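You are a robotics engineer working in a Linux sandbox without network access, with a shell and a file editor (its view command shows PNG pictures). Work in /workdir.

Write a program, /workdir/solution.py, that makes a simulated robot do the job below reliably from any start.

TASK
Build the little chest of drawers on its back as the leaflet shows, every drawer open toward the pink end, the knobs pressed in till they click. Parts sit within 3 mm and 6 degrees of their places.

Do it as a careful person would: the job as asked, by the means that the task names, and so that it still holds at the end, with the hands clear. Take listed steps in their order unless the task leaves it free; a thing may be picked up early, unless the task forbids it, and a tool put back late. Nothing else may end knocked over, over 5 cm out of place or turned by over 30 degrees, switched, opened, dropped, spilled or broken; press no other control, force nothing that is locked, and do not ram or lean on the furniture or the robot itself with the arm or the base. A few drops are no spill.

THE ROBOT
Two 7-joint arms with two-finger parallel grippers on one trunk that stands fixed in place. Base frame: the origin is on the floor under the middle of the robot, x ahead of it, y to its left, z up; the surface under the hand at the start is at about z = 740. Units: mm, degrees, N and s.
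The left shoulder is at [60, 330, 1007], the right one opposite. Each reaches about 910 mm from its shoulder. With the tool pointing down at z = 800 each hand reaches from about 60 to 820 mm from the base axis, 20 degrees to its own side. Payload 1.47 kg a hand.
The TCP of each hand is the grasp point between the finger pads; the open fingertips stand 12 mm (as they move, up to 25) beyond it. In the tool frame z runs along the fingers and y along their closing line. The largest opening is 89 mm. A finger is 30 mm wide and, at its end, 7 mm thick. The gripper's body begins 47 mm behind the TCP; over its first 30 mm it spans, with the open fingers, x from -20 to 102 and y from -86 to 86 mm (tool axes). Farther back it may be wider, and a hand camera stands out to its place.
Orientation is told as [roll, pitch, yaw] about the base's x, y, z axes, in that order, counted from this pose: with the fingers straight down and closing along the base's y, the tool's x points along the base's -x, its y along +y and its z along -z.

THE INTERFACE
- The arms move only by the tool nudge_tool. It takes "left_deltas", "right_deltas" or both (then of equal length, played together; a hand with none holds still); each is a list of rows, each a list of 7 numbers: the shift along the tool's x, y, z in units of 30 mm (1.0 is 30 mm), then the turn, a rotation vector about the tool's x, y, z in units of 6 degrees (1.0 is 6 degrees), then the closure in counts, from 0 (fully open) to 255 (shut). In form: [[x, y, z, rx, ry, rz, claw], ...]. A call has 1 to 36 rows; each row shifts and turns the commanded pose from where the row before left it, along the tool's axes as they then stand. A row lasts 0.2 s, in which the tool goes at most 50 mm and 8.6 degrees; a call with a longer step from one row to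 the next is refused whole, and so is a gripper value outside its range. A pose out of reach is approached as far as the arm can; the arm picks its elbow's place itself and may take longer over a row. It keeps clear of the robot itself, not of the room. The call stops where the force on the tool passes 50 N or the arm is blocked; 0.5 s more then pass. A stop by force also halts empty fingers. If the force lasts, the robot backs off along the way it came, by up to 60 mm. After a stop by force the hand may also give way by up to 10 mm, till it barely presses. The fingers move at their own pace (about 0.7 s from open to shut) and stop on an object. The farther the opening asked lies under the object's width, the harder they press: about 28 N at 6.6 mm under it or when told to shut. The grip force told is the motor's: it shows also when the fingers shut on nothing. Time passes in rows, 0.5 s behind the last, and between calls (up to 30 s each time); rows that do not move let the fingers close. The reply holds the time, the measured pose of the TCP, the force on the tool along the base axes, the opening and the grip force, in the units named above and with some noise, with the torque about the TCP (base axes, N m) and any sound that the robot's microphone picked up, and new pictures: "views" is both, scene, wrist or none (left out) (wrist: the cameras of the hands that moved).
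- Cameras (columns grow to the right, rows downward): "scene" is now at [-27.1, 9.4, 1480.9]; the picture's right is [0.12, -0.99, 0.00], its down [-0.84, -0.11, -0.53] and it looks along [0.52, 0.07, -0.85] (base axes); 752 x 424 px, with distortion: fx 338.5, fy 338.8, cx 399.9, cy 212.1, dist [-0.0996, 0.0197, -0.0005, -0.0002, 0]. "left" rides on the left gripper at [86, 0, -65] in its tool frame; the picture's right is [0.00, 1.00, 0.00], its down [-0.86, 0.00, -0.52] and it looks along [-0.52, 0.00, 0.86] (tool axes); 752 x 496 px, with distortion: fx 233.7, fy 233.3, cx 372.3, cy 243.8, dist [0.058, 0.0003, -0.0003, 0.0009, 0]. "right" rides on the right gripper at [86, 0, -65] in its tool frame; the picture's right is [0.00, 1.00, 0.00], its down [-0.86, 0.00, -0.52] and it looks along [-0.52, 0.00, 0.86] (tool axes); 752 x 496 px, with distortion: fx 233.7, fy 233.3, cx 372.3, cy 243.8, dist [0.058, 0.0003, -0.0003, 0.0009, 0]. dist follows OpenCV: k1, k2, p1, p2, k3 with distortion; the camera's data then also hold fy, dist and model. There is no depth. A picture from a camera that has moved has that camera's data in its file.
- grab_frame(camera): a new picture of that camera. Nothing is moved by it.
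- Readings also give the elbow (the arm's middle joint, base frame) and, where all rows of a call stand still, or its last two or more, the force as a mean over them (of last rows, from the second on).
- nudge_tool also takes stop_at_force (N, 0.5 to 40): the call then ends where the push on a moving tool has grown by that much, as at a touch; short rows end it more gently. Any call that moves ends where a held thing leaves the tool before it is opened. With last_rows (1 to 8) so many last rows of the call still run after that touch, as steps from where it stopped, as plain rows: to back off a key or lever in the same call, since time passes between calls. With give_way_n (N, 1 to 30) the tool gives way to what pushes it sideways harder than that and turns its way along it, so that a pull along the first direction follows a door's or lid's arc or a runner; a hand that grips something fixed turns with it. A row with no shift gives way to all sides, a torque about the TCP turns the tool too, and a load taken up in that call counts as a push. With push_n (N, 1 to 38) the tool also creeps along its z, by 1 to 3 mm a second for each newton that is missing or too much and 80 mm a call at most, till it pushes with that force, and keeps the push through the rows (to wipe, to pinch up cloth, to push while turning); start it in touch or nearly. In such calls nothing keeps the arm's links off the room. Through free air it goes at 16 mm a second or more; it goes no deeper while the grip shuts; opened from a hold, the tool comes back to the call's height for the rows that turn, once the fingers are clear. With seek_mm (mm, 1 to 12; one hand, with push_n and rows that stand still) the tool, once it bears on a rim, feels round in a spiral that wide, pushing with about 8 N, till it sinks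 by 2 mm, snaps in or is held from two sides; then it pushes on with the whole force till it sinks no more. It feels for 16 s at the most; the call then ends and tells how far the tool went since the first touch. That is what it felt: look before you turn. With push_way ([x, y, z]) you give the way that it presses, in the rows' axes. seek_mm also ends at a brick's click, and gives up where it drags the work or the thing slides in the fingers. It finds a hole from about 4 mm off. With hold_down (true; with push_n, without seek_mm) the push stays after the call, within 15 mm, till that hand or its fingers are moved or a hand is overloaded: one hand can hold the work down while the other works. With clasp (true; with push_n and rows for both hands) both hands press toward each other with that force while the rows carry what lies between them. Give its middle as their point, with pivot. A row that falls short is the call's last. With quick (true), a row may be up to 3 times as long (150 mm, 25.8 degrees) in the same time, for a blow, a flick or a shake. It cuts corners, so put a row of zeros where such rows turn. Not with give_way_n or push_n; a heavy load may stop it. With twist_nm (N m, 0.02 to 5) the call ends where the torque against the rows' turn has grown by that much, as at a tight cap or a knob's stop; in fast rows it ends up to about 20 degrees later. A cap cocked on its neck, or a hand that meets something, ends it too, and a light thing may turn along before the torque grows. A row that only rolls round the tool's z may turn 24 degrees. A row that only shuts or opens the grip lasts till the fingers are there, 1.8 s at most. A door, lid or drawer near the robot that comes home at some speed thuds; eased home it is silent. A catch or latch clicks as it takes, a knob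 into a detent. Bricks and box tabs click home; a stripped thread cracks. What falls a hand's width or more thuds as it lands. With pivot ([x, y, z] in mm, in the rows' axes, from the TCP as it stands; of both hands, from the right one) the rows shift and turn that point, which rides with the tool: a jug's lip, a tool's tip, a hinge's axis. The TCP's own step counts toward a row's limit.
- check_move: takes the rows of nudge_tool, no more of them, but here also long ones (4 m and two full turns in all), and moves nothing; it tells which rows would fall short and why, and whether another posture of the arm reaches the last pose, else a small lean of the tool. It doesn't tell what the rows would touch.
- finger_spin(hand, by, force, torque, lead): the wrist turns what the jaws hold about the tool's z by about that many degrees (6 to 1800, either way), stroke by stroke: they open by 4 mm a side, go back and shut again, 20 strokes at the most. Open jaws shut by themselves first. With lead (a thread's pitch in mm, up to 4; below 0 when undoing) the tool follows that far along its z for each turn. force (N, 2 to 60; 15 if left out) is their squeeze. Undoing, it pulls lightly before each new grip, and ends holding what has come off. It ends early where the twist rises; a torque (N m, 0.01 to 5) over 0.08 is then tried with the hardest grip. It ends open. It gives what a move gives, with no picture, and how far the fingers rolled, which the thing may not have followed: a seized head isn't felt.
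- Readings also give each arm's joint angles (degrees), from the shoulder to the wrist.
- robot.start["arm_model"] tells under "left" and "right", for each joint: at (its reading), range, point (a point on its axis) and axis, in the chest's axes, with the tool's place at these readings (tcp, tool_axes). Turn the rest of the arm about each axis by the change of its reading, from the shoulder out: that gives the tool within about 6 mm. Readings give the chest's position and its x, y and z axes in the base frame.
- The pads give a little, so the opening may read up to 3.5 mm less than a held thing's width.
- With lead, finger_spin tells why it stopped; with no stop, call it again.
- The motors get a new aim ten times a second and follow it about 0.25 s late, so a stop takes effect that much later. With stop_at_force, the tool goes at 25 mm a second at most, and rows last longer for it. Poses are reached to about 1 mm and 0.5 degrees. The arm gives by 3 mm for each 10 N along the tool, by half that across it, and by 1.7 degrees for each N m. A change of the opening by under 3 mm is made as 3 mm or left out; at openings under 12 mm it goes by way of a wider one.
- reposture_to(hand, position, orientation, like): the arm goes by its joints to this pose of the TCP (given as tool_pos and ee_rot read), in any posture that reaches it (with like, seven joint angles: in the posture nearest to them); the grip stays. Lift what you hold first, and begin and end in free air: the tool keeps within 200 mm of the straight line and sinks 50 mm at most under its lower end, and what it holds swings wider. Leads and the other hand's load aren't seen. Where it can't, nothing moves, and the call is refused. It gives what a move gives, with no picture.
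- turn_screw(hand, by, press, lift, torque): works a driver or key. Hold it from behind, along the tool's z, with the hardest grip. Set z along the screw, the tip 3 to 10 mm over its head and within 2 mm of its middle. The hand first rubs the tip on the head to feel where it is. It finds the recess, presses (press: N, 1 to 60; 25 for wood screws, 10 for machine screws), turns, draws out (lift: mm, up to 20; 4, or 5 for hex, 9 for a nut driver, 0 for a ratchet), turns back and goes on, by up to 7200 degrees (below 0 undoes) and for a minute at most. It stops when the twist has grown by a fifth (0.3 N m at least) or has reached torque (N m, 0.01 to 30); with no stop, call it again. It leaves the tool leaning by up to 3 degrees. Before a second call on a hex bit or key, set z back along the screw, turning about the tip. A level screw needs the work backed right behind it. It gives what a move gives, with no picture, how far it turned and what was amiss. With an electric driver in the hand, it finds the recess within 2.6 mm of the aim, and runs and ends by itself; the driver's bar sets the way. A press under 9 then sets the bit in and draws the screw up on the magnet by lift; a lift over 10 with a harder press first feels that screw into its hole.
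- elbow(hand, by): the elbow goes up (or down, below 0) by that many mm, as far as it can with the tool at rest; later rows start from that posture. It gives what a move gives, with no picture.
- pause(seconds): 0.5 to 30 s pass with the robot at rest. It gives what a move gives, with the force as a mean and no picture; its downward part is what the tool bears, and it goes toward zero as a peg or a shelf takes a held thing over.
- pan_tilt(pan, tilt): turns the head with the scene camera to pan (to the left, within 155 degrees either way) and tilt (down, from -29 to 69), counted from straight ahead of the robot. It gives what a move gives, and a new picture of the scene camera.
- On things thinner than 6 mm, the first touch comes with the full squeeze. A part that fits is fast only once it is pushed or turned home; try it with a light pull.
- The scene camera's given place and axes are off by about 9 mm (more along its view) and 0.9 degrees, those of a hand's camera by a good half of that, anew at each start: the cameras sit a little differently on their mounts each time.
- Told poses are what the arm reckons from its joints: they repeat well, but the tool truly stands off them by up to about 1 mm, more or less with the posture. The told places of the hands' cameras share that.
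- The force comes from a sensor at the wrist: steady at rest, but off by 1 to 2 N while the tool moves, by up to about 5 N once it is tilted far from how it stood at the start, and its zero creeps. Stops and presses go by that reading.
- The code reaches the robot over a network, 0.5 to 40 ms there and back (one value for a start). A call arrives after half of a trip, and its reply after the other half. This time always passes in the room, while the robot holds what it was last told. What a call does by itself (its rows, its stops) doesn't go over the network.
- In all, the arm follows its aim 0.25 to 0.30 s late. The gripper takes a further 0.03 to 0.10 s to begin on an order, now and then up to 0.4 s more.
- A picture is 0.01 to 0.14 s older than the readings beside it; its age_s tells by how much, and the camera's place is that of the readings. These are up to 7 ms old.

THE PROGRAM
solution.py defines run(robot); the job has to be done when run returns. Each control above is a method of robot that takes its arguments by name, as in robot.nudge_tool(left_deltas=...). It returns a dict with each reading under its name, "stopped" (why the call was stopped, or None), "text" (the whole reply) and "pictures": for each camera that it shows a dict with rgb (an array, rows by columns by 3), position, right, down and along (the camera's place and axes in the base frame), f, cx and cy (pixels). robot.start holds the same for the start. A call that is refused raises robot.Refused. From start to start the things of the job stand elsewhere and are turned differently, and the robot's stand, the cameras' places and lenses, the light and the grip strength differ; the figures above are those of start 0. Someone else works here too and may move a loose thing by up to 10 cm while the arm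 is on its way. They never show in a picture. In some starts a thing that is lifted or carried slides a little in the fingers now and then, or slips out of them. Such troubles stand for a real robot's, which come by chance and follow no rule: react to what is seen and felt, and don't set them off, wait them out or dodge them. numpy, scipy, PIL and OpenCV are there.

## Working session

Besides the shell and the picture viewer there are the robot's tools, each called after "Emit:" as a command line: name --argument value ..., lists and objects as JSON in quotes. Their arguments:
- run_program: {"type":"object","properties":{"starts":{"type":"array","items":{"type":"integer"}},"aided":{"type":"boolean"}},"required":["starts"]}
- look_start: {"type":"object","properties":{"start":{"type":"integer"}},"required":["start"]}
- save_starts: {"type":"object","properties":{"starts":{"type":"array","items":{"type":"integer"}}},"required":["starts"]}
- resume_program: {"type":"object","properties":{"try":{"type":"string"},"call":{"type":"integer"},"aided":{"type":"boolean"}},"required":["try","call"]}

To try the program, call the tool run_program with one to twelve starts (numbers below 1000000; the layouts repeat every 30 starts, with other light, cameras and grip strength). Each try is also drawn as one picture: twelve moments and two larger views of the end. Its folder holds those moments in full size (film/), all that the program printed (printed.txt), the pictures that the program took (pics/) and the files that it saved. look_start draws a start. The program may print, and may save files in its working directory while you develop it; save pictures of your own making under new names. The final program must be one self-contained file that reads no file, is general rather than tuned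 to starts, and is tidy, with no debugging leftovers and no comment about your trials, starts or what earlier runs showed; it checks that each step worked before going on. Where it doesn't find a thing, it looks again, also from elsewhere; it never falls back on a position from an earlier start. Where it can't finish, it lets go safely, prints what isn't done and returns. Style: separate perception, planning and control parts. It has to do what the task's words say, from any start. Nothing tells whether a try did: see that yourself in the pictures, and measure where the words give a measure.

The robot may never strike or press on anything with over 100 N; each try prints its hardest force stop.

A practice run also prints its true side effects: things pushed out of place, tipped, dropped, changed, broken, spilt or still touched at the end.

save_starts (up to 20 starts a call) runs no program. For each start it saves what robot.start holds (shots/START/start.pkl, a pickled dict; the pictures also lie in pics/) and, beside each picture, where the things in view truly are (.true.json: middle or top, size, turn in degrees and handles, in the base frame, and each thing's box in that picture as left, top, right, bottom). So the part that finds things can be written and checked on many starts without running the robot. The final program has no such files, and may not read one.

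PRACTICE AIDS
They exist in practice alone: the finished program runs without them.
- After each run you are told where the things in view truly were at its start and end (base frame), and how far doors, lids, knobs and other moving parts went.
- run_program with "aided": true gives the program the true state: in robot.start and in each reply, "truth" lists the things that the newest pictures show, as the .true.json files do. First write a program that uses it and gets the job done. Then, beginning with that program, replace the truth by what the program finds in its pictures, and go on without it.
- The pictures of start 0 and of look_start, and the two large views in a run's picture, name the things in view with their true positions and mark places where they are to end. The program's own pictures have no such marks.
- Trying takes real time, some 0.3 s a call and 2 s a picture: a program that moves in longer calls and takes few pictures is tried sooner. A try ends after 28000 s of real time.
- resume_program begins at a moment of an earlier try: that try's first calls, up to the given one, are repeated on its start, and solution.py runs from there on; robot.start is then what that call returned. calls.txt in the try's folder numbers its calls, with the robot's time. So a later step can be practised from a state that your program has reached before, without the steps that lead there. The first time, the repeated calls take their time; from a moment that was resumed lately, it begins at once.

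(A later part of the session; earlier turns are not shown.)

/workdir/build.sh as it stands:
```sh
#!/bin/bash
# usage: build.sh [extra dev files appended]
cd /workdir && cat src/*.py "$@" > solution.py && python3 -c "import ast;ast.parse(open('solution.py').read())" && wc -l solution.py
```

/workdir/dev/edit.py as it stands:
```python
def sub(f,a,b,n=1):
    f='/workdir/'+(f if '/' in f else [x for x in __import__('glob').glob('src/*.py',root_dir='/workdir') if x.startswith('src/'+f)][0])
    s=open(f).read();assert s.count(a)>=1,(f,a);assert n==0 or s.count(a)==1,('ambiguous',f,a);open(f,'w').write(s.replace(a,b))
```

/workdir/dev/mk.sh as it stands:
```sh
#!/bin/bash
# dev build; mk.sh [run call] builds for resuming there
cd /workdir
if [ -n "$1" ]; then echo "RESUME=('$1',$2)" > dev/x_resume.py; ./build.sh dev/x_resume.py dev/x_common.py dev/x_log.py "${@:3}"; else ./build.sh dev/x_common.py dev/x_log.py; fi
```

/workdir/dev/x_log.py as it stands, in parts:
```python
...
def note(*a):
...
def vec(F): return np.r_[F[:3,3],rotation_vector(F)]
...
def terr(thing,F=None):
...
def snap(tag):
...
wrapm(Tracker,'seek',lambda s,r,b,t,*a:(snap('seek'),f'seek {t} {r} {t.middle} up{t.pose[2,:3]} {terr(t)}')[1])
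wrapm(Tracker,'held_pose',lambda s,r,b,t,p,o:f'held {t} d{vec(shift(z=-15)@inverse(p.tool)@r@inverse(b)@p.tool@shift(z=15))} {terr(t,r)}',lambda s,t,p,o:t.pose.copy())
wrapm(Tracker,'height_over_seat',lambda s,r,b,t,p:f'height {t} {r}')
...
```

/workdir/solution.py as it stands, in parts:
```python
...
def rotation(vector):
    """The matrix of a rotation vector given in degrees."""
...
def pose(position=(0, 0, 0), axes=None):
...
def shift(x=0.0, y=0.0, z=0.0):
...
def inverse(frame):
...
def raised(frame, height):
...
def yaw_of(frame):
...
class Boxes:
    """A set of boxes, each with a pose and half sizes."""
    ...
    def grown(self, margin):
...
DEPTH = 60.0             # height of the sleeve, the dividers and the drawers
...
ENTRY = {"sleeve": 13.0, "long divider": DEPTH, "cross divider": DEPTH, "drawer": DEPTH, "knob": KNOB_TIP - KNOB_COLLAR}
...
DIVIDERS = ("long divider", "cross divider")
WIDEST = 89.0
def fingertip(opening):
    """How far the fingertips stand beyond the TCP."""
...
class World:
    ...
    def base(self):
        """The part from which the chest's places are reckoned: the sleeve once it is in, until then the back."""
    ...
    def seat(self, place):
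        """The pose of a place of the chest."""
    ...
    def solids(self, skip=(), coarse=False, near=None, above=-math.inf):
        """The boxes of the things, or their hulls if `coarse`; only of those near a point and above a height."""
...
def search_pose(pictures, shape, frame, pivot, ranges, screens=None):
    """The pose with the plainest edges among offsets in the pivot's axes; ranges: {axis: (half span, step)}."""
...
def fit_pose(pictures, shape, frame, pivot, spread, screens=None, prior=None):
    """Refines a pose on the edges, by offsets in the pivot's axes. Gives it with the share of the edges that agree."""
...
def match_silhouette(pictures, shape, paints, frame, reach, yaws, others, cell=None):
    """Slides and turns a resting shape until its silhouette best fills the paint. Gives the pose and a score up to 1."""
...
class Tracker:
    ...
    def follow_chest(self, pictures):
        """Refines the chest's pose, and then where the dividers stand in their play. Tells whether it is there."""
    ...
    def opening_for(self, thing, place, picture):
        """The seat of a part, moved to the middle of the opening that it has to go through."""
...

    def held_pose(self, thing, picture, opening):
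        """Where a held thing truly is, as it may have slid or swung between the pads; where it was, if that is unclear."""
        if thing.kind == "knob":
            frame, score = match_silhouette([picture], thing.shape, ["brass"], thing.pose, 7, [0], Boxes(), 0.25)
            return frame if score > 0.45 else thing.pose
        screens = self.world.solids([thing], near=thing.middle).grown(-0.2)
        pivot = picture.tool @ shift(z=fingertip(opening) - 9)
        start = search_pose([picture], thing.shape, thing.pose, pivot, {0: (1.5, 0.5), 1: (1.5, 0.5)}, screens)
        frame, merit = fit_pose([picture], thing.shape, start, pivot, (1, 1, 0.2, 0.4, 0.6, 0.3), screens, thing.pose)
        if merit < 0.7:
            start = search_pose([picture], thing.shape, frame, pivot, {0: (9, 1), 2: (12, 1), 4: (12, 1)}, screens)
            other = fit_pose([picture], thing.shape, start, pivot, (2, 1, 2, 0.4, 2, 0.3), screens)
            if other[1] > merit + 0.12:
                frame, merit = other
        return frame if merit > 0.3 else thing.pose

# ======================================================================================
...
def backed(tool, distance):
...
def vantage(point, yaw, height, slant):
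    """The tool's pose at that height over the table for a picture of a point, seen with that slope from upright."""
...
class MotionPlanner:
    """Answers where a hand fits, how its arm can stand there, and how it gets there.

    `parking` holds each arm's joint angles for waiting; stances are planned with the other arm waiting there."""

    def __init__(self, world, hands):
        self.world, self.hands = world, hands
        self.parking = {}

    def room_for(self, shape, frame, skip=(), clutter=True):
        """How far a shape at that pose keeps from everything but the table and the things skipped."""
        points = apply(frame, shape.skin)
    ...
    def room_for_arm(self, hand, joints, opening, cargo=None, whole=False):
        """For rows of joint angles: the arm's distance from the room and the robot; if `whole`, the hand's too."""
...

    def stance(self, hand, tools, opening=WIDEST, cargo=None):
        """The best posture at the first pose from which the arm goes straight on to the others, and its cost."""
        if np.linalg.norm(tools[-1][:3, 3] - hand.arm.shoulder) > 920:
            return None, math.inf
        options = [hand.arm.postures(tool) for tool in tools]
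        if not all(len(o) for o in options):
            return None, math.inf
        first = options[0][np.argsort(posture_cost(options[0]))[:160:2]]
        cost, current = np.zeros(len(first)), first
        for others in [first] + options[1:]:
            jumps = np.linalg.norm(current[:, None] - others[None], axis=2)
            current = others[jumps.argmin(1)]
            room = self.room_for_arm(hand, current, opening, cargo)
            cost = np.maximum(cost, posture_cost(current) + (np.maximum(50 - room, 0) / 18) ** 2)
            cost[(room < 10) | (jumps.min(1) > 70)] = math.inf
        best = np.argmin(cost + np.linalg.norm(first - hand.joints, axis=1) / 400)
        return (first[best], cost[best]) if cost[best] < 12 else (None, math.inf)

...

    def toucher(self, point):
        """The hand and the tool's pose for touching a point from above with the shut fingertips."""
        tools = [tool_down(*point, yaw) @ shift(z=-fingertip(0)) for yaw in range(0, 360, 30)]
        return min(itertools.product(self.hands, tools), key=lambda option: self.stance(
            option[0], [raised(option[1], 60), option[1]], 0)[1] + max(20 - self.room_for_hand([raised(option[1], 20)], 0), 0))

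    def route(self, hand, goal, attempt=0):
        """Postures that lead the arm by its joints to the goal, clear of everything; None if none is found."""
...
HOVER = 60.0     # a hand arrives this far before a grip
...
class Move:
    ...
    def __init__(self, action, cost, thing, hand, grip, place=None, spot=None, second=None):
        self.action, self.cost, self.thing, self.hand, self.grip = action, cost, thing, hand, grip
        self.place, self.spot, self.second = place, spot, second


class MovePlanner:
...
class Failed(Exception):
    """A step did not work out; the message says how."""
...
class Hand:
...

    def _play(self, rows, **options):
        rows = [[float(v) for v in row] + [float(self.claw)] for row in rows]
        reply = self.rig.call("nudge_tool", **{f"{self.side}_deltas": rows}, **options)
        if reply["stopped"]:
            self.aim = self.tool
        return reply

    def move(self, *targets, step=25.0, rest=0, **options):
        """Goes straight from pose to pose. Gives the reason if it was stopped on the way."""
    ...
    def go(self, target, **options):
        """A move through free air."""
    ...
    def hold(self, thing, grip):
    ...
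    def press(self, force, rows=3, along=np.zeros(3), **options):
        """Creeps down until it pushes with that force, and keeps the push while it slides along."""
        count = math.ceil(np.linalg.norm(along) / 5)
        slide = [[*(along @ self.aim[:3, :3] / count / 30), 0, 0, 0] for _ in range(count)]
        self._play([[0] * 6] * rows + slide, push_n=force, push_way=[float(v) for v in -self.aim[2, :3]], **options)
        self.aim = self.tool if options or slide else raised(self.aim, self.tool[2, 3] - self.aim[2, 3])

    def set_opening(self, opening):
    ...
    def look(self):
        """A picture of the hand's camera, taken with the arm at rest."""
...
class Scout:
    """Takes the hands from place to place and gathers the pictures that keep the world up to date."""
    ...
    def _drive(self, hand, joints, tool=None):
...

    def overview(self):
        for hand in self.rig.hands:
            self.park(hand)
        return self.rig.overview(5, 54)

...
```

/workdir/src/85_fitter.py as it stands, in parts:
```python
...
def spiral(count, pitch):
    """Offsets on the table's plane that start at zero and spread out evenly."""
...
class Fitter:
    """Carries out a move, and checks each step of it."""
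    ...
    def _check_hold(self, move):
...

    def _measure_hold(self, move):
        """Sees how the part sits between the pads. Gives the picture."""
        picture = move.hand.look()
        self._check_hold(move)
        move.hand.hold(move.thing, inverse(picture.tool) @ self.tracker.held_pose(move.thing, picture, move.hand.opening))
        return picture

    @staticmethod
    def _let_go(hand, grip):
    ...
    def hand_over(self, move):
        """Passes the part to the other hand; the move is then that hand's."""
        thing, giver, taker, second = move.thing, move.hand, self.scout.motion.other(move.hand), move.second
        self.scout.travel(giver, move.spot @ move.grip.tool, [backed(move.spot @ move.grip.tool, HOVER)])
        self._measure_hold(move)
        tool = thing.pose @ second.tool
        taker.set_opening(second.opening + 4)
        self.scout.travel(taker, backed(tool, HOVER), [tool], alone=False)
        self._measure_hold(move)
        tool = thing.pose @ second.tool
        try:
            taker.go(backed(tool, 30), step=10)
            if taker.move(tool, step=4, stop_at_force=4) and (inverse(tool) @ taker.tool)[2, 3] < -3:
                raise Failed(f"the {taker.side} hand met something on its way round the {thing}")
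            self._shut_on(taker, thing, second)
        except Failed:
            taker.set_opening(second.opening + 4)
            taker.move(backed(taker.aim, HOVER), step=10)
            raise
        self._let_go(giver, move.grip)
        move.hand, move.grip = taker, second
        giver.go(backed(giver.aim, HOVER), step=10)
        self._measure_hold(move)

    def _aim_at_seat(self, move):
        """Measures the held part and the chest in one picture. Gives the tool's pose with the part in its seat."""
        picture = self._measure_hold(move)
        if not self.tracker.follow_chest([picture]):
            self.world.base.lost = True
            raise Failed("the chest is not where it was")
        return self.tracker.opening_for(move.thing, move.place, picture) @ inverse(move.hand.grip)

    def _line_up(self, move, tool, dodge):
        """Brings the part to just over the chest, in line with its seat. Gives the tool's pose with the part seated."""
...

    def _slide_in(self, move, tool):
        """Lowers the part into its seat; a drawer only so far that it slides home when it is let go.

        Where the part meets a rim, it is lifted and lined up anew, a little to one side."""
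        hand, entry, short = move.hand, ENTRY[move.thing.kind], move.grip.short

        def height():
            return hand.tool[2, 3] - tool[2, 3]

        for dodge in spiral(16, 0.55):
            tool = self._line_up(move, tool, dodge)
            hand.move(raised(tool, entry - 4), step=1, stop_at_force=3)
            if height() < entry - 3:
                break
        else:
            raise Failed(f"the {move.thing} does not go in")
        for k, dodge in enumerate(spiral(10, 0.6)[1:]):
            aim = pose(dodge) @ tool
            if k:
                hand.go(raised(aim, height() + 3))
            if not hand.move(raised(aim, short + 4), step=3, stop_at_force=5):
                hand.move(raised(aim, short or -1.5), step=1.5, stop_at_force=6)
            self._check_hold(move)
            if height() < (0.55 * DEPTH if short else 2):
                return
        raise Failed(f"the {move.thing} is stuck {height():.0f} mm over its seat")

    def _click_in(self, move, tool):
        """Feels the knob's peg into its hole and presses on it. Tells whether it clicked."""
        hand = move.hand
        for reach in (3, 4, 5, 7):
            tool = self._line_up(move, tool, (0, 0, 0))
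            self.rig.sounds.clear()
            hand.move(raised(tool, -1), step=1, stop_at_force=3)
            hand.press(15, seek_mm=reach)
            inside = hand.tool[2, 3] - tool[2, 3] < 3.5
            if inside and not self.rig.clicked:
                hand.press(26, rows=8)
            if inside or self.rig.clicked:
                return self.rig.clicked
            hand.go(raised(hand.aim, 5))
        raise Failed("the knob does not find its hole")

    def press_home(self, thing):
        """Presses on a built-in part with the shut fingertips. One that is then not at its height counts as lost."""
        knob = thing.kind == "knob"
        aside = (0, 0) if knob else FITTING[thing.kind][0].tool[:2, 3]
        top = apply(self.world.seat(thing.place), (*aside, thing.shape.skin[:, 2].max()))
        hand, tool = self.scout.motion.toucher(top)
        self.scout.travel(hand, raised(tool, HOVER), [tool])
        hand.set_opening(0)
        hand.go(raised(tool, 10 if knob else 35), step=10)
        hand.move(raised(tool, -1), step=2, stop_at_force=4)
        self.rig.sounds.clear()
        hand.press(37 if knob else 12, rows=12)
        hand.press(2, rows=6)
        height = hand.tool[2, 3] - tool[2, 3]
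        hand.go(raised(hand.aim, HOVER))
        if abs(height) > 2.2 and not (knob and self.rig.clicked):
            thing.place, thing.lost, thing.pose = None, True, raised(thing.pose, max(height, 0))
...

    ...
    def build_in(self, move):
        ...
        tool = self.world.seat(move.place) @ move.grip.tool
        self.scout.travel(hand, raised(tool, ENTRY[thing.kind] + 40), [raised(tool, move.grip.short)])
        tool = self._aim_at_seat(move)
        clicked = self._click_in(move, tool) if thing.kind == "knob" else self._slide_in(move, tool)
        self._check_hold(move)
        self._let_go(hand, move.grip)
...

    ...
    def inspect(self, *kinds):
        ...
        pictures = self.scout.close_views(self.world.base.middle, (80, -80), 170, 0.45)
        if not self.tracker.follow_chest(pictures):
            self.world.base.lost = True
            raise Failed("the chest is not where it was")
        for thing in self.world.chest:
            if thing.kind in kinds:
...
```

View /workdir/v/a.png

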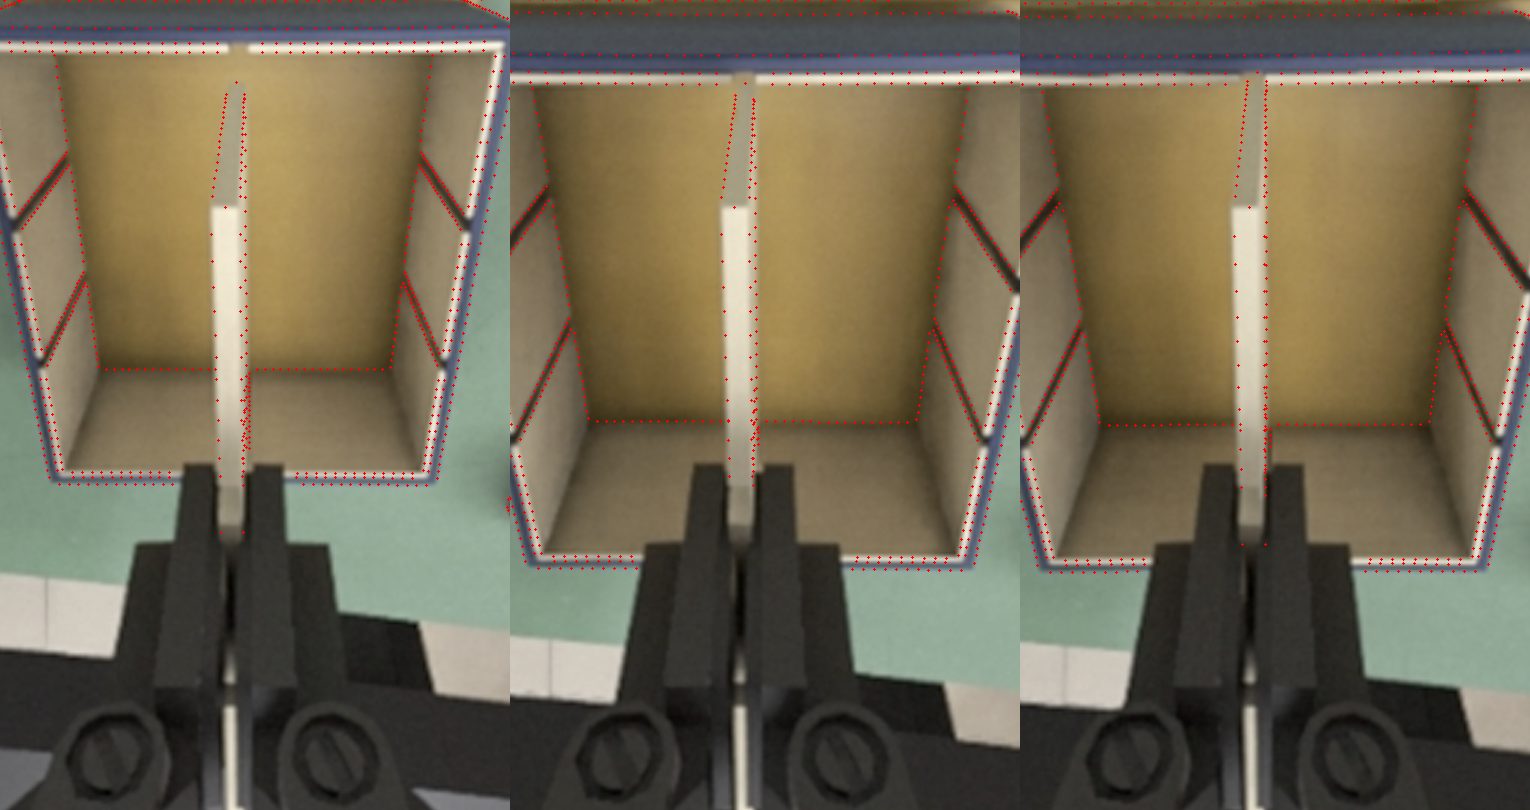

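```bash
cd /workdir
cat > /tmp/e2.py <<'EOF'
exec(open('/workdir/dev/edit.py').read())
sub('45','''    def held_pose(self, thing, picture, opening):
        """Where a held thing truly is, as it may have slid or swung between the pads; where it was, if that is unclear."""
        if thing.kind == "knob":
            frame, score = match_silhouette([picture], thing.shape, ["brass"], thing.pose, 7, [0], Boxes(), 0.25)
            return frame if score > 0.45 else thing.pose
        screens = self.world.solids([thing], near=thing.middle).grown(-0.2)
        pivot = picture.tool @ shift(z=fingertip(opening) - 9)
        start = search_pose([picture], thing.shape, thing.pose, pivot, {0: (1.5, 0.5), 1: (1.5, 0.5)}, screens)
        frame, merit = fit_pose([picture], thing.shape, start, pivot, (1, 1, 0.2, 0.4, 0.6, 0.3), screens, thing.pose)
        if merit < 0.7:
            start = search_pose([picture], thing.shape, frame, pivot, {0: (9, 1), 2: (12, 1), 4: (12, 1)}, screens)
            other = fit_pose([picture], thing.shape, start, pivot, (2, 1, 2, 0.4, 2, 0.3), screens)
            if other[1] > merit + 0.12:
                frame, merit = other
        return frame if merit > 0.3 else thing.pose
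''','''    def held_pose(self, thing, pictures, opening):
        """Where a held thing truly is, as it may have slid or swung between the pads; where it was, if that is unclear.

        The first picture is the holding hand's, which sees a board that it pinches only edge-on."""
        if thing.kind == "knob":
            frame, score = match_silhouette(pictures, thing.shape, ["brass"], thing.pose, 7, [0], Boxes(), 0.25)
            return frame if score > 0.45 else thing.pose
        screens, watched = self.world.solids([thing], near=thing.middle).grown(-0.2), len(pictures) > 1
        pivot, free = pictures[0].tool @ shift(z=fingertip(opening) - 9), (2, 1, 2, 0.4, 2, 0.3)
        start = search_pose(pictures, thing.shape, thing.pose, pivot, {0: (1.5, 0.5), 1: (1.5, 0.5)}, screens)
        frame, merit = fit_pose(pictures, thing.shape, start, pivot, free if watched else (1, 1, 0.2, 0.4, 0.6, 0.3),
                                screens, thing.pose)
        if watched or merit < 0.7 and (thing.kind not in DIVIDERS or opening > 10):
            start = search_pose(pictures[-1:], thing.shape, frame, pivot, {0: (9, 1), 2: (12, 1), 4: (16, 1)}, screens)
            other = fit_pose(pictures, thing.shape, start, pivot, free, screens)
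            if other[1] > merit + (0.03 if watched else 0.12):
                frame, merit = other
        return frame if merit > 0.3 else thing.pose
''')
sub('50','''    def stance(self, hand, tools, opening=WIDEST, cargo=None):
        """The best posture at the first pose from which the arm goes straight on to the others, and its cost."""
''','''    def stance(self, hand, tools, opening=WIDEST, cargo=None, beside=False):
        """The best posture at the first pose from which the arm goes straight on to the others, and its cost.

        The other arm is taken to be parked, unless this one is to stand `beside` it."""
''')
sub('50','room = self.room_for_arm(hand, current, opening, cargo)','room = self.room_for_arm(hand, current, opening, cargo, beside)')
sub('50','''    def toucher(''','''    def side_view(self, hand, board):
        """The posture from which the hand's camera sees the face of a board in the other hand; None if there is none."""
        best = None, 6.0
        for swing, side, height in itertools.product((0, 25, -25, 50, -50), (90, -90), (160, 200)):
            joints, cost = self.stance(hand, [vantage(board.middle, yaw_of(board.pose) + side + swing, height, 1.4)], beside=True)
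            best = min(best, (joints, cost + abs(swing) / 25), key=lambda option: option[1])
        return best[0]

    def toucher(''')
sub('50','''    `parking` holds each arm's joint angles for waiting; stances are planned with the other arm waiting there."""''','''    `parking` holds each arm's joint angles for waiting."""''')
sub('80','''    def overview(self):''','''    def watch(self, hand, board):
        """Brings the hand to where it sees the board in the other hand from the side. Tells whether it got there."""
        joints = self.motion.side_view(hand, board)
        if joints is None or self.motion.route(hand, joints) is None:
            return False
        hand.set_opening(WIDEST)
        self._drive(hand, joints)
        return True

    def overview(self):''')
sub('85','''    def _measure_hold(self, move):
        """Sees how the part sits between the pads. Gives the picture."""
        picture = move.hand.look()
        self._check_hold(move)
        move.hand.hold(move.thing, inverse(picture.tool) @ self.tracker.held_pose(move.thing, picture, move.hand.opening))
        return picture
''','''    def _measure_hold(self, move):
        """Sees how the part sits between the pads. Gives the pictures, the holding hand's first."""
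        hand = move.hand
        pictures = [hand.look()] + ([self.scout.motion.other(hand).look()] if move.watched else [])
        self._check_hold(move)
        hand.hold(move.thing, inverse(pictures[0].tool) @ self.tracker.held_pose(move.thing, pictures, hand.opening))
        return pictures
''')
sub('60','''        self.place, self.spot, self.second = place, spot, second
''','''        self.place, self.spot, self.second = place, spot, second
        self.watched = False     # whether the other hand's camera has the part in view
''')
sub('85','''alone=False)
        self._measure_hold(move)
''','''alone=False)
        move.watched = move.grip.width < 10
        self._measure_hold(move)
''')
sub('85','''        giver.go(backed(giver.aim, HOVER), step=10)
        self._measure_hold(move)
''','''        giver.go(backed(giver.aim, HOVER), step=10)
        move.watched = second.width < 10
        self._measure_hold(move)
''')
sub('85','''        """Measures the held part and the chest in one picture. Gives the tool's pose with the part in its seat."""
        picture = self._measure_hold(move)
        if not self.tracker.follow_chest([picture]):
            self.world.base.lost = True
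            raise Failed("the chest is not where it was")
        return self.tracker.opening_for(move.thing, move.place, picture) @ inverse(move.hand.grip)
''','''        """Measures the held part and the chest in the same pictures. Gives the tool's pose with the part in its seat."""
        pictures = self._measure_hold(move)
        self._follow_chest(pictures)
        return self.tracker.opening_for(move.thing, move.place, pictures[0]) @ inverse(move.hand.grip)
''')
sub('85','''    def _aim_at_seat(''','''    def _follow_chest(self, pictures):
        if not self.tracker.follow_chest(pictures):
            self.world.base.lost = True
            raise Failed("the chest is not where it was")

    def _aim_at_seat(''')
sub('85','''        if not self.tracker.follow_chest(pictures):
            self.world.base.lost = True
            raise Failed("the chest is not where it was")
        for thing in self.world.chest:''','''        self._follow_chest(pictures)
        for thing in self.world.chest:''')
a=open('/workdir/src/85_fitter.py').read()
old=a[a.index('    def _slide_in('):a.index('    def _click_in(')]
sub('85',old,'''    def _lower(self, move, tool):
        """Lowers a part that has entered the chest, easing it past what it catches on. Tells whether it is far enough in.

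        A drawer goes only so far that it slides home when it is let go."""
        hand, short = move.hand, move.grip.short
        for k, dodge in enumerate(spiral(4 if move.thing.kind in DIVIDERS else 10, 0.6)[1:]):
            aim = pose(dodge) @ tool
            if k:
                hand.go(raised(aim, hand.height_over(tool) + 3))
            if not hand.move(raised(aim, short + 4), step=3, stop_at_force=5):
                hand.move(raised(aim, short or -1.5), step=1.5, stop_at_force=6)
            self._check_hold(move)
            if hand.height_over(tool) < (0.55 * DEPTH if short else 2):
                return True
        return False

    def _slide_in(self, move, tool):
        """Lowers the part into its seat. Where it meets a rim, it is lifted and lined up anew, a little to one side."""
        hand, entry, jams = move.hand, ENTRY[move.thing.kind], 0
        for dodge in spiral(16, 0.55):
            tool = self._line_up(move, tool, dodge)
            hand.move(raised(tool, entry - 4), step=1, stop_at_force=3)
            if hand.height_over(tool) < entry - 3:
                if self._lower(move, tool):
                    return
                jams += 1
            if jams > 3:
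                break
        raise Failed(f"the {move.thing} does not go in")

''')
sub('85','inside = hand.tool[2, 3] - tool[2, 3] < 3.5','inside = hand.height_over(tool) < 3.5')
sub('85','height = hand.tool[2, 3] - tool[2, 3]\n','height = hand.height_over(tool)\n')
sub('70','''    def _play(''','''    def height_over(self, frame):
        return self.tool[2, 3] - frame[2, 3]

    def _play(''')
sub('70','raised(self.aim, self.tool[2, 3] - self.aim[2, 3])','raised(self.aim, self.height_over(self.aim))')
sub('85','''[raised(tool, move.grip.short)])
        tool =''','''[raised(tool, move.grip.short)])
        self._check_hold(move)
        move.watched = thing.kind in DIVIDERS and self.scout.watch(self.scout.motion.other(hand), thing)
        tool =''')
sub('dev/x_log.py',"lambda s,r,b,t,p,o:f'held {t} d{vec(shift(z=-15)@inverse(p.tool)@r@inverse(b)@p.tool@shift(z=15))}","lambda s,r,b,t,p,o:(snap('held'),f'held{len(p)} {t} d{vec(shift(z=-15)@inverse(p[0].tool)@r@inverse(b)@p[0].tool@shift(z=15))}")
sub('dev/x_log.py',"{terr(t,r)}',lambda","{terr(t,r)}')[1],lambda")
EOF
python3 /tmp/e2.py
cat > dev/xi.py <<'EOF'

# drop injector: DROP = {kind: [lift numbers of that kind]}
_dice=np.random.default_rng(int(_time.time()));_lifts={}
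_take=Fitter.take
def _take1(self,move):
    _take(self,move);k=move.thing.kind;_lifts[k]=_lifts.get(k,0)+1
    if _lifts[k] in DROP.get(k,()):
        h=move.hand;w=self.world;T0=h.aim;mo=self.scout.motion
        goal=(w.seat(move.place)[:3,3] if move.place is not None else move.spot[:3,3])
        for tr in range(20):
            s=_dice.choice([0,_dice.uniform(0,1),_dice.uniform(0,1),1]) if 'SHARE' not in globals() else SHARE
            d=(goal-move.thing.middle)*(1,1,0)*s+np.r_[_dice.normal(0,4,2),_dice.uniform(-30,20)+35*(s>0.05)*(k=='knob')]
            T=pose(T0[:3,3]+d,rotation(_dice.normal(0,1,3)*(6,6,25*s+3))@T0[:3,:3])
            q=mo.stance(h,[T],h.opening,h.cargo)[0]
            if q is not None and mo.room_for_arm(h,q[None],h.opening,h.cargo,True)[0]>8: break
        self.scout._drive(h,q,T);note('INJECT',move.thing,'share %.2f'%s,move.thing.middle)
        h.set_opening(move.grip.width+20);h.move(h.aim,rest=3);h.set_opening(move.grip.width-7)
Fitter.take=_take1
EOF
cat > dev/xs.py <<'EOF'

STOP_AFTER='cross divider'
DROP={'long divider':[1],'cross divider':[1]}
EOF
sed -i 's|else ./build.sh dev/x_common.py dev/x_log.py; fi|else ./build.sh dev/x_common.py dev/x_log.py "${@:3}"; fi|' dev/mk.sh; dev/mk.sh "" "" dev/xs.py dev/xi.py; python3 -c "exec(open('solution.py').read())"; rm -f dev.txt
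```

```text
2835 solution.py
```

Emit:
run_program --starts '[6,7,8]' --aided true

```text
start 6: the program ran to its end; ended at 1058 s after 472 calls; force stops 0; side effects: none; picture: runs/026_start6/film.png
truly, at the start (base frame, mm): gold chest back middle [495.0, 86.0, 748.0], turned -96.0 degrees; blue chest sleeve middle [378.0, 324.0, 770.0], turned 84.0 degrees; two-slot divider middle [539.0, 300.0, 776.0], turned -90.0 degrees; one-slot divider middle [576.0, 300.0, 776.0], turned -90.0 degrees; one-slot divider middle [612.0, 300.0, 776.0], turned -90.0 degrees; pink little drawer middle [309.0, 19.0, 770.0], turned -95.0 degrees; pink little drawer middle [456.0, -36.0, 770.0], turned -70.0 degrees; white little drawer middle [327.0, -85.0, 770.0], turned -17.0 degrees; white little drawer middle [459.0, -129.0, 770.0], turned 28.0 degrees; teal little drawer middle [350.0, -190.0, 770.0], turned 159.0 degrees; teal little drawer middle [492.0, -218.0, 770.0], turned -96.0 degrees; drawer knob middle [634.0, 169.0, 747.0], turned 82.0 degrees; drawer knob middle [613.0, 34.0, 747.0], turned 9.0 degrees; drawer knob middle [480.0, 197.0, 747.0], turned 120.0 degrees; drawer knob middle [544.0, -177.0, 747.0], turned 62.0 degrees; drawer knob middle [655.0, -204.0, 747.0], turned -153.0 degrees
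truly, at the end (base frame, mm): gold chest back middle [495.0, 86.0, 748.0], turned -97.0 degrees; blue chest sleeve middle [495.0, 86.0, 773.0], turned 83.0 degrees; two-slot divider middle [495.0, 87.0, 773.0], turned -7.0 degrees; one-slot divider middle [554.0, 291.0, 761.0], turned -92.0 degrees; one-slot divider middle [474.0, 89.0, 773.0], turned -97.0 degrees; pink little drawer middle [309.0, 19.0, 770.0], turned -95.0 degrees; pink little drawer middle [456.0, -36.0, 770.0], turned -70.0 degrees; white little drawer middle [327.0, -85.0, 770.0], turned -17.0 degrees; white little drawer middle [459.0, -129.0, 770.0], turned 28.0 degrees; teal little drawer middle [350.0, -190.0, 770.0], turned 159.0 degrees; teal little drawer middle [492.0, -218.0, 770.0], turned -96.0 degrees; drawer knob middle [613.0, 34.0, 747.0], turned 9.0 degrees; drawer knob middle [544.0, -177.0, 747.0], turned 62.0 degrees; drawer knob middle [655.0, -204.0, 747.0], turned -153.0 degrees; drawer knob middle [716.0, -168.0, 747.0], turned -19.0 degrees; red ring box middle [430.0, -345.0, 753.0], turned -84.0 degrees
Not built in: pink drawer, pink drawer, teal drawer, teal drawer, white drawer, white drawer, cross divider, knob, knob, knob, knob, knob, knob

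start 7: the program ran to its end; ended at 739 s after 335 calls; force stops 0; side effects: none; picture: runs/026_start7/film.png
truly, at the start (base frame, mm): gold chest back middle [359.0, 232.0, 748.0], turned -155.0 degrees; blue chest sleeve middle [356.0, 448.0, 770.0], turned -75.0 degrees; two-slot divider middle [489.0, 400.0, 776.0], turned -90.0 degrees; one-slot divider middle [526.0, 400.0, 776.0], turned -90.0 degrees; one-slot divider middle [562.0, 400.0, 776.0], turned -90.0 degrees; pink little drawer middle [291.0, 54.0, 770.0], turned -137.0 degrees; pink little drawer middle [421.0, 80.0, 770.0], turned -64.0 degrees; white little drawer middle [301.0, -32.0, 770.0], turned -80.0 degrees; white little drawer middle [456.0, -15.0, 770.0], turned 121.0 degrees; teal little drawer middle [417.0, -166.0, 770.0], turned -19.0 degrees; teal little drawer middle [462.0, -98.0, 770.0], turned 179.0 degrees; drawer knob middle [589.0, 100.0, 747.0], turned -43.0 degrees; drawer knob middle [693.0, -57.0, 747.0], turned -100.0 degrees; drawer knob middle [389.0, -70.0, 747.0], turned 6.0 degrees; drawer knob middle [515.0, -53.0, 747.0], turned -5.0 degrees; drawer knob middle [510.0, 192.0, 747.0], turned 33.0 degrees
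truly, at the end (base frame, mm): gold chest back middle [360.0, 231.0, 748.0], turned -155.0 degrees; blue chest sleeve middle [360.0, 231.0, 773.0], turned -155.0 degrees; two-slot divider middle [360.0, 231.0, 773.0], turned -65.0 degrees; one-slot divider middle [512.0, 393.0, 761.0], turned -91.0 degrees; one-slot divider middle [369.0, 212.0, 773.0], turned -155.0 degrees; pink little drawer middle [291.0, 54.0, 770.0], turned -137.0 degrees; pink little drawer middle [421.0, 80.0, 770.0], turned -64.0 degrees; white little drawer middle [301.0, -32.0, 770.0], turned -80.0 degrees; white little drawer middle [456.0, -15.0, 770.0], turned 121.0 degrees; teal little drawer middle [417.0, -166.0, 770.0], turned -19.0 degrees; teal little drawer middle [462.0, -98.0, 770.0], turned 179.0 degrees; drawer knob middle [589.0, 100.0, 747.0], turned -43.0 degrees; drawer knob middle [693.0, -57.0, 747.0], turned -100.0 degrees; drawer knob middle [389.0, -70.0, 747.0], turned 6.0 degrees; drawer knob middle [515.0, -53.0, 747.0], turned -5.0 degrees; drawer knob middle [510.0, 192.0, 747.0], turned 33.0 degrees
EXC           ~~~~~~~~~~~~^^^^^^^^^^^^^^^^^^^^^^^^^^^^^^^^^^^^^^^^^^^^^^^^^^^^^^^^^^^^^^^^^^^^^^^^
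cv2.error: OpenCV(4.12.0) :-1: error: (-5:Bad argument) in function 'filter2D'
> Overload resolution failed:
>  - src is not a numpy array, neither a scalar
>  - Expected Ptr<cv::UMat> for argument 'src'

start 8: the program ran to its end; ended at 564 s after 194 calls; force stops 0; side effects: none; picture: runs/026_start8/film.png
truly, at the start (base frame, mm): gold chest back middle [653.0, 141.0, 748.0], turned -92.0 degrees; blue chest sleeve middle [495.0, 329.0, 770.0], turned 29.0 degrees; two-slot divider middle [639.0, 300.0, 776.0], turned -90.0 degrees; one-slot divider middle [676.0, 300.0, 776.0], turned -90.0 degrees; one-slot divider middle [712.0, 300.0, 776.0], turned -90.0 degrees; pink little drawer middle [405.0, 40.0, 770.0], turned -96.0 degrees; pink little drawer middle [520.0, 48.0, 770.0], turned -98.0 degrees; white little drawer middle [462.0, -61.0, 770.0], turned -127.0 degrees; white little drawer middle [601.0, -130.0, 770.0], turned 29.0 degrees; teal little drawer middle [496.0, -265.0, 770.0], turned -86.0 degrees; teal little drawer middle [453.0, -183.0, 770.0], turned -93.0 degrees; drawer knob middle [764.0, -268.0, 747.0], turned 49.0 degrees; drawer knob middle [828.0, -207.0, 747.0], turned 165.0 degrees; drawer knob middle [742.0, -103.0, 747.0], turned -173.0 degrees; drawer knob middle [741.0, -58.0, 747.0], turned 174.0 degrees; drawer knob middle [719.0, 29.0, 747.0], turned 99.0 degrees
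truly, at the end (base frame, mm): gold chest back middle [653.0, 141.0, 748.0], turned -92.0 degrees; blue chest sleeve middle [653.0, 141.0, 773.0], turned -92.0 degrees; two-slot divider middle [605.0, 307.0, 755.0], turned -90.0 degrees; one-slot divider middle [676.0, 300.0, 776.0], turned -90.0 degrees; one-slot divider middle [712.0, 300.0, 776.0], turned -90.0 degrees; pink little drawer middle [405.0, 40.0, 770.0], turned -96.0 degrees; pink little drawer middle [520.0, 48.0, 770.0], turned -98.0 degrees; white little drawer middle [462.0, -61.0, 770.0], turned -127.0 degrees; white little drawer middle [601.0, -130.0, 770.0], turned 29.0 degrees; teal little drawer middle [496.0, -265.0, 770.0], turned -86.0 degrees; teal little drawer middle [453.0, -183.0, 770.0], turned -93.0 degrees; drawer knob middle [764.0, -268.0, 747.0], turned 49.0 degrees; drawer knob middle [663.0, -274.0, 747.0], turned -160.0 degrees; red ring box middle [530.0, -345.0, 753.0], turned -84.0 degrees; black ring box middle [530.0, -425.0, 753.0], turned -95.0 degrees
Not built in: pink drawer, pink drawer, teal drawer, teal drawer, white drawer, white drawer, long divider, cross divider, cross divider, knob, knob, knob, knob, knob, knob
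```

```bash
cd /workdir && ls && wc -l src/*.py dev/* 2>/dev/null
```

```text
build.sh
dev
pics
runs
shots
solution.py
src
start0
v
    16 src/00_head.py
   145 src/10_geometry.py
   236 src/20_models.py
    95 src/25_world.py
   248 src/30_pictures.py
    88 src/35_room.py
   190 src/40_parts.py
   122 src/42_fallen.py
   255 src/45_tracking.py
   168 src/50_motion_planning.py
   361 src/60_move_planning.py
   175 src/70_control.py
   161 src/80_job.py
   283 src/85_fitter.py
   104 src/90_job.py
    12 dev/a1.py
    25 dev/a2.py
     9 dev/a3.py
    47 dev/base.py
    30 dev/c1.py
     3 dev/edit.py
     7 dev/g1.py
    20 dev/m1.py
    58 dev/m2.py
    48 dev/m3.py
    27 dev/m4.py
    31 dev/m5.py
     4 dev/mk.sh
    18 dev/p1.py
    21 dev/p2.py
    35 dev/p3.py
    21 dev/p4.py
    10 dev/p5.py
    11 dev/p6.py
    14 dev/p7.py
    10 dev/p8.py
    26 dev/pv.py
     3 dev/sum.sh
    27 dev/t1.py
    13 dev/vt.py
    45 dev/x1.py
    22 dev/x2.py
    42 dev/x_common.py
   125 dev/x_log.py
     1 dev/x_resume.py
    25 dev/xe.py
    18 dev/xi.py
    47 dev/xkin.py
    32 dev/xlib.py
     3 dev/xs.py
  3537 total
```

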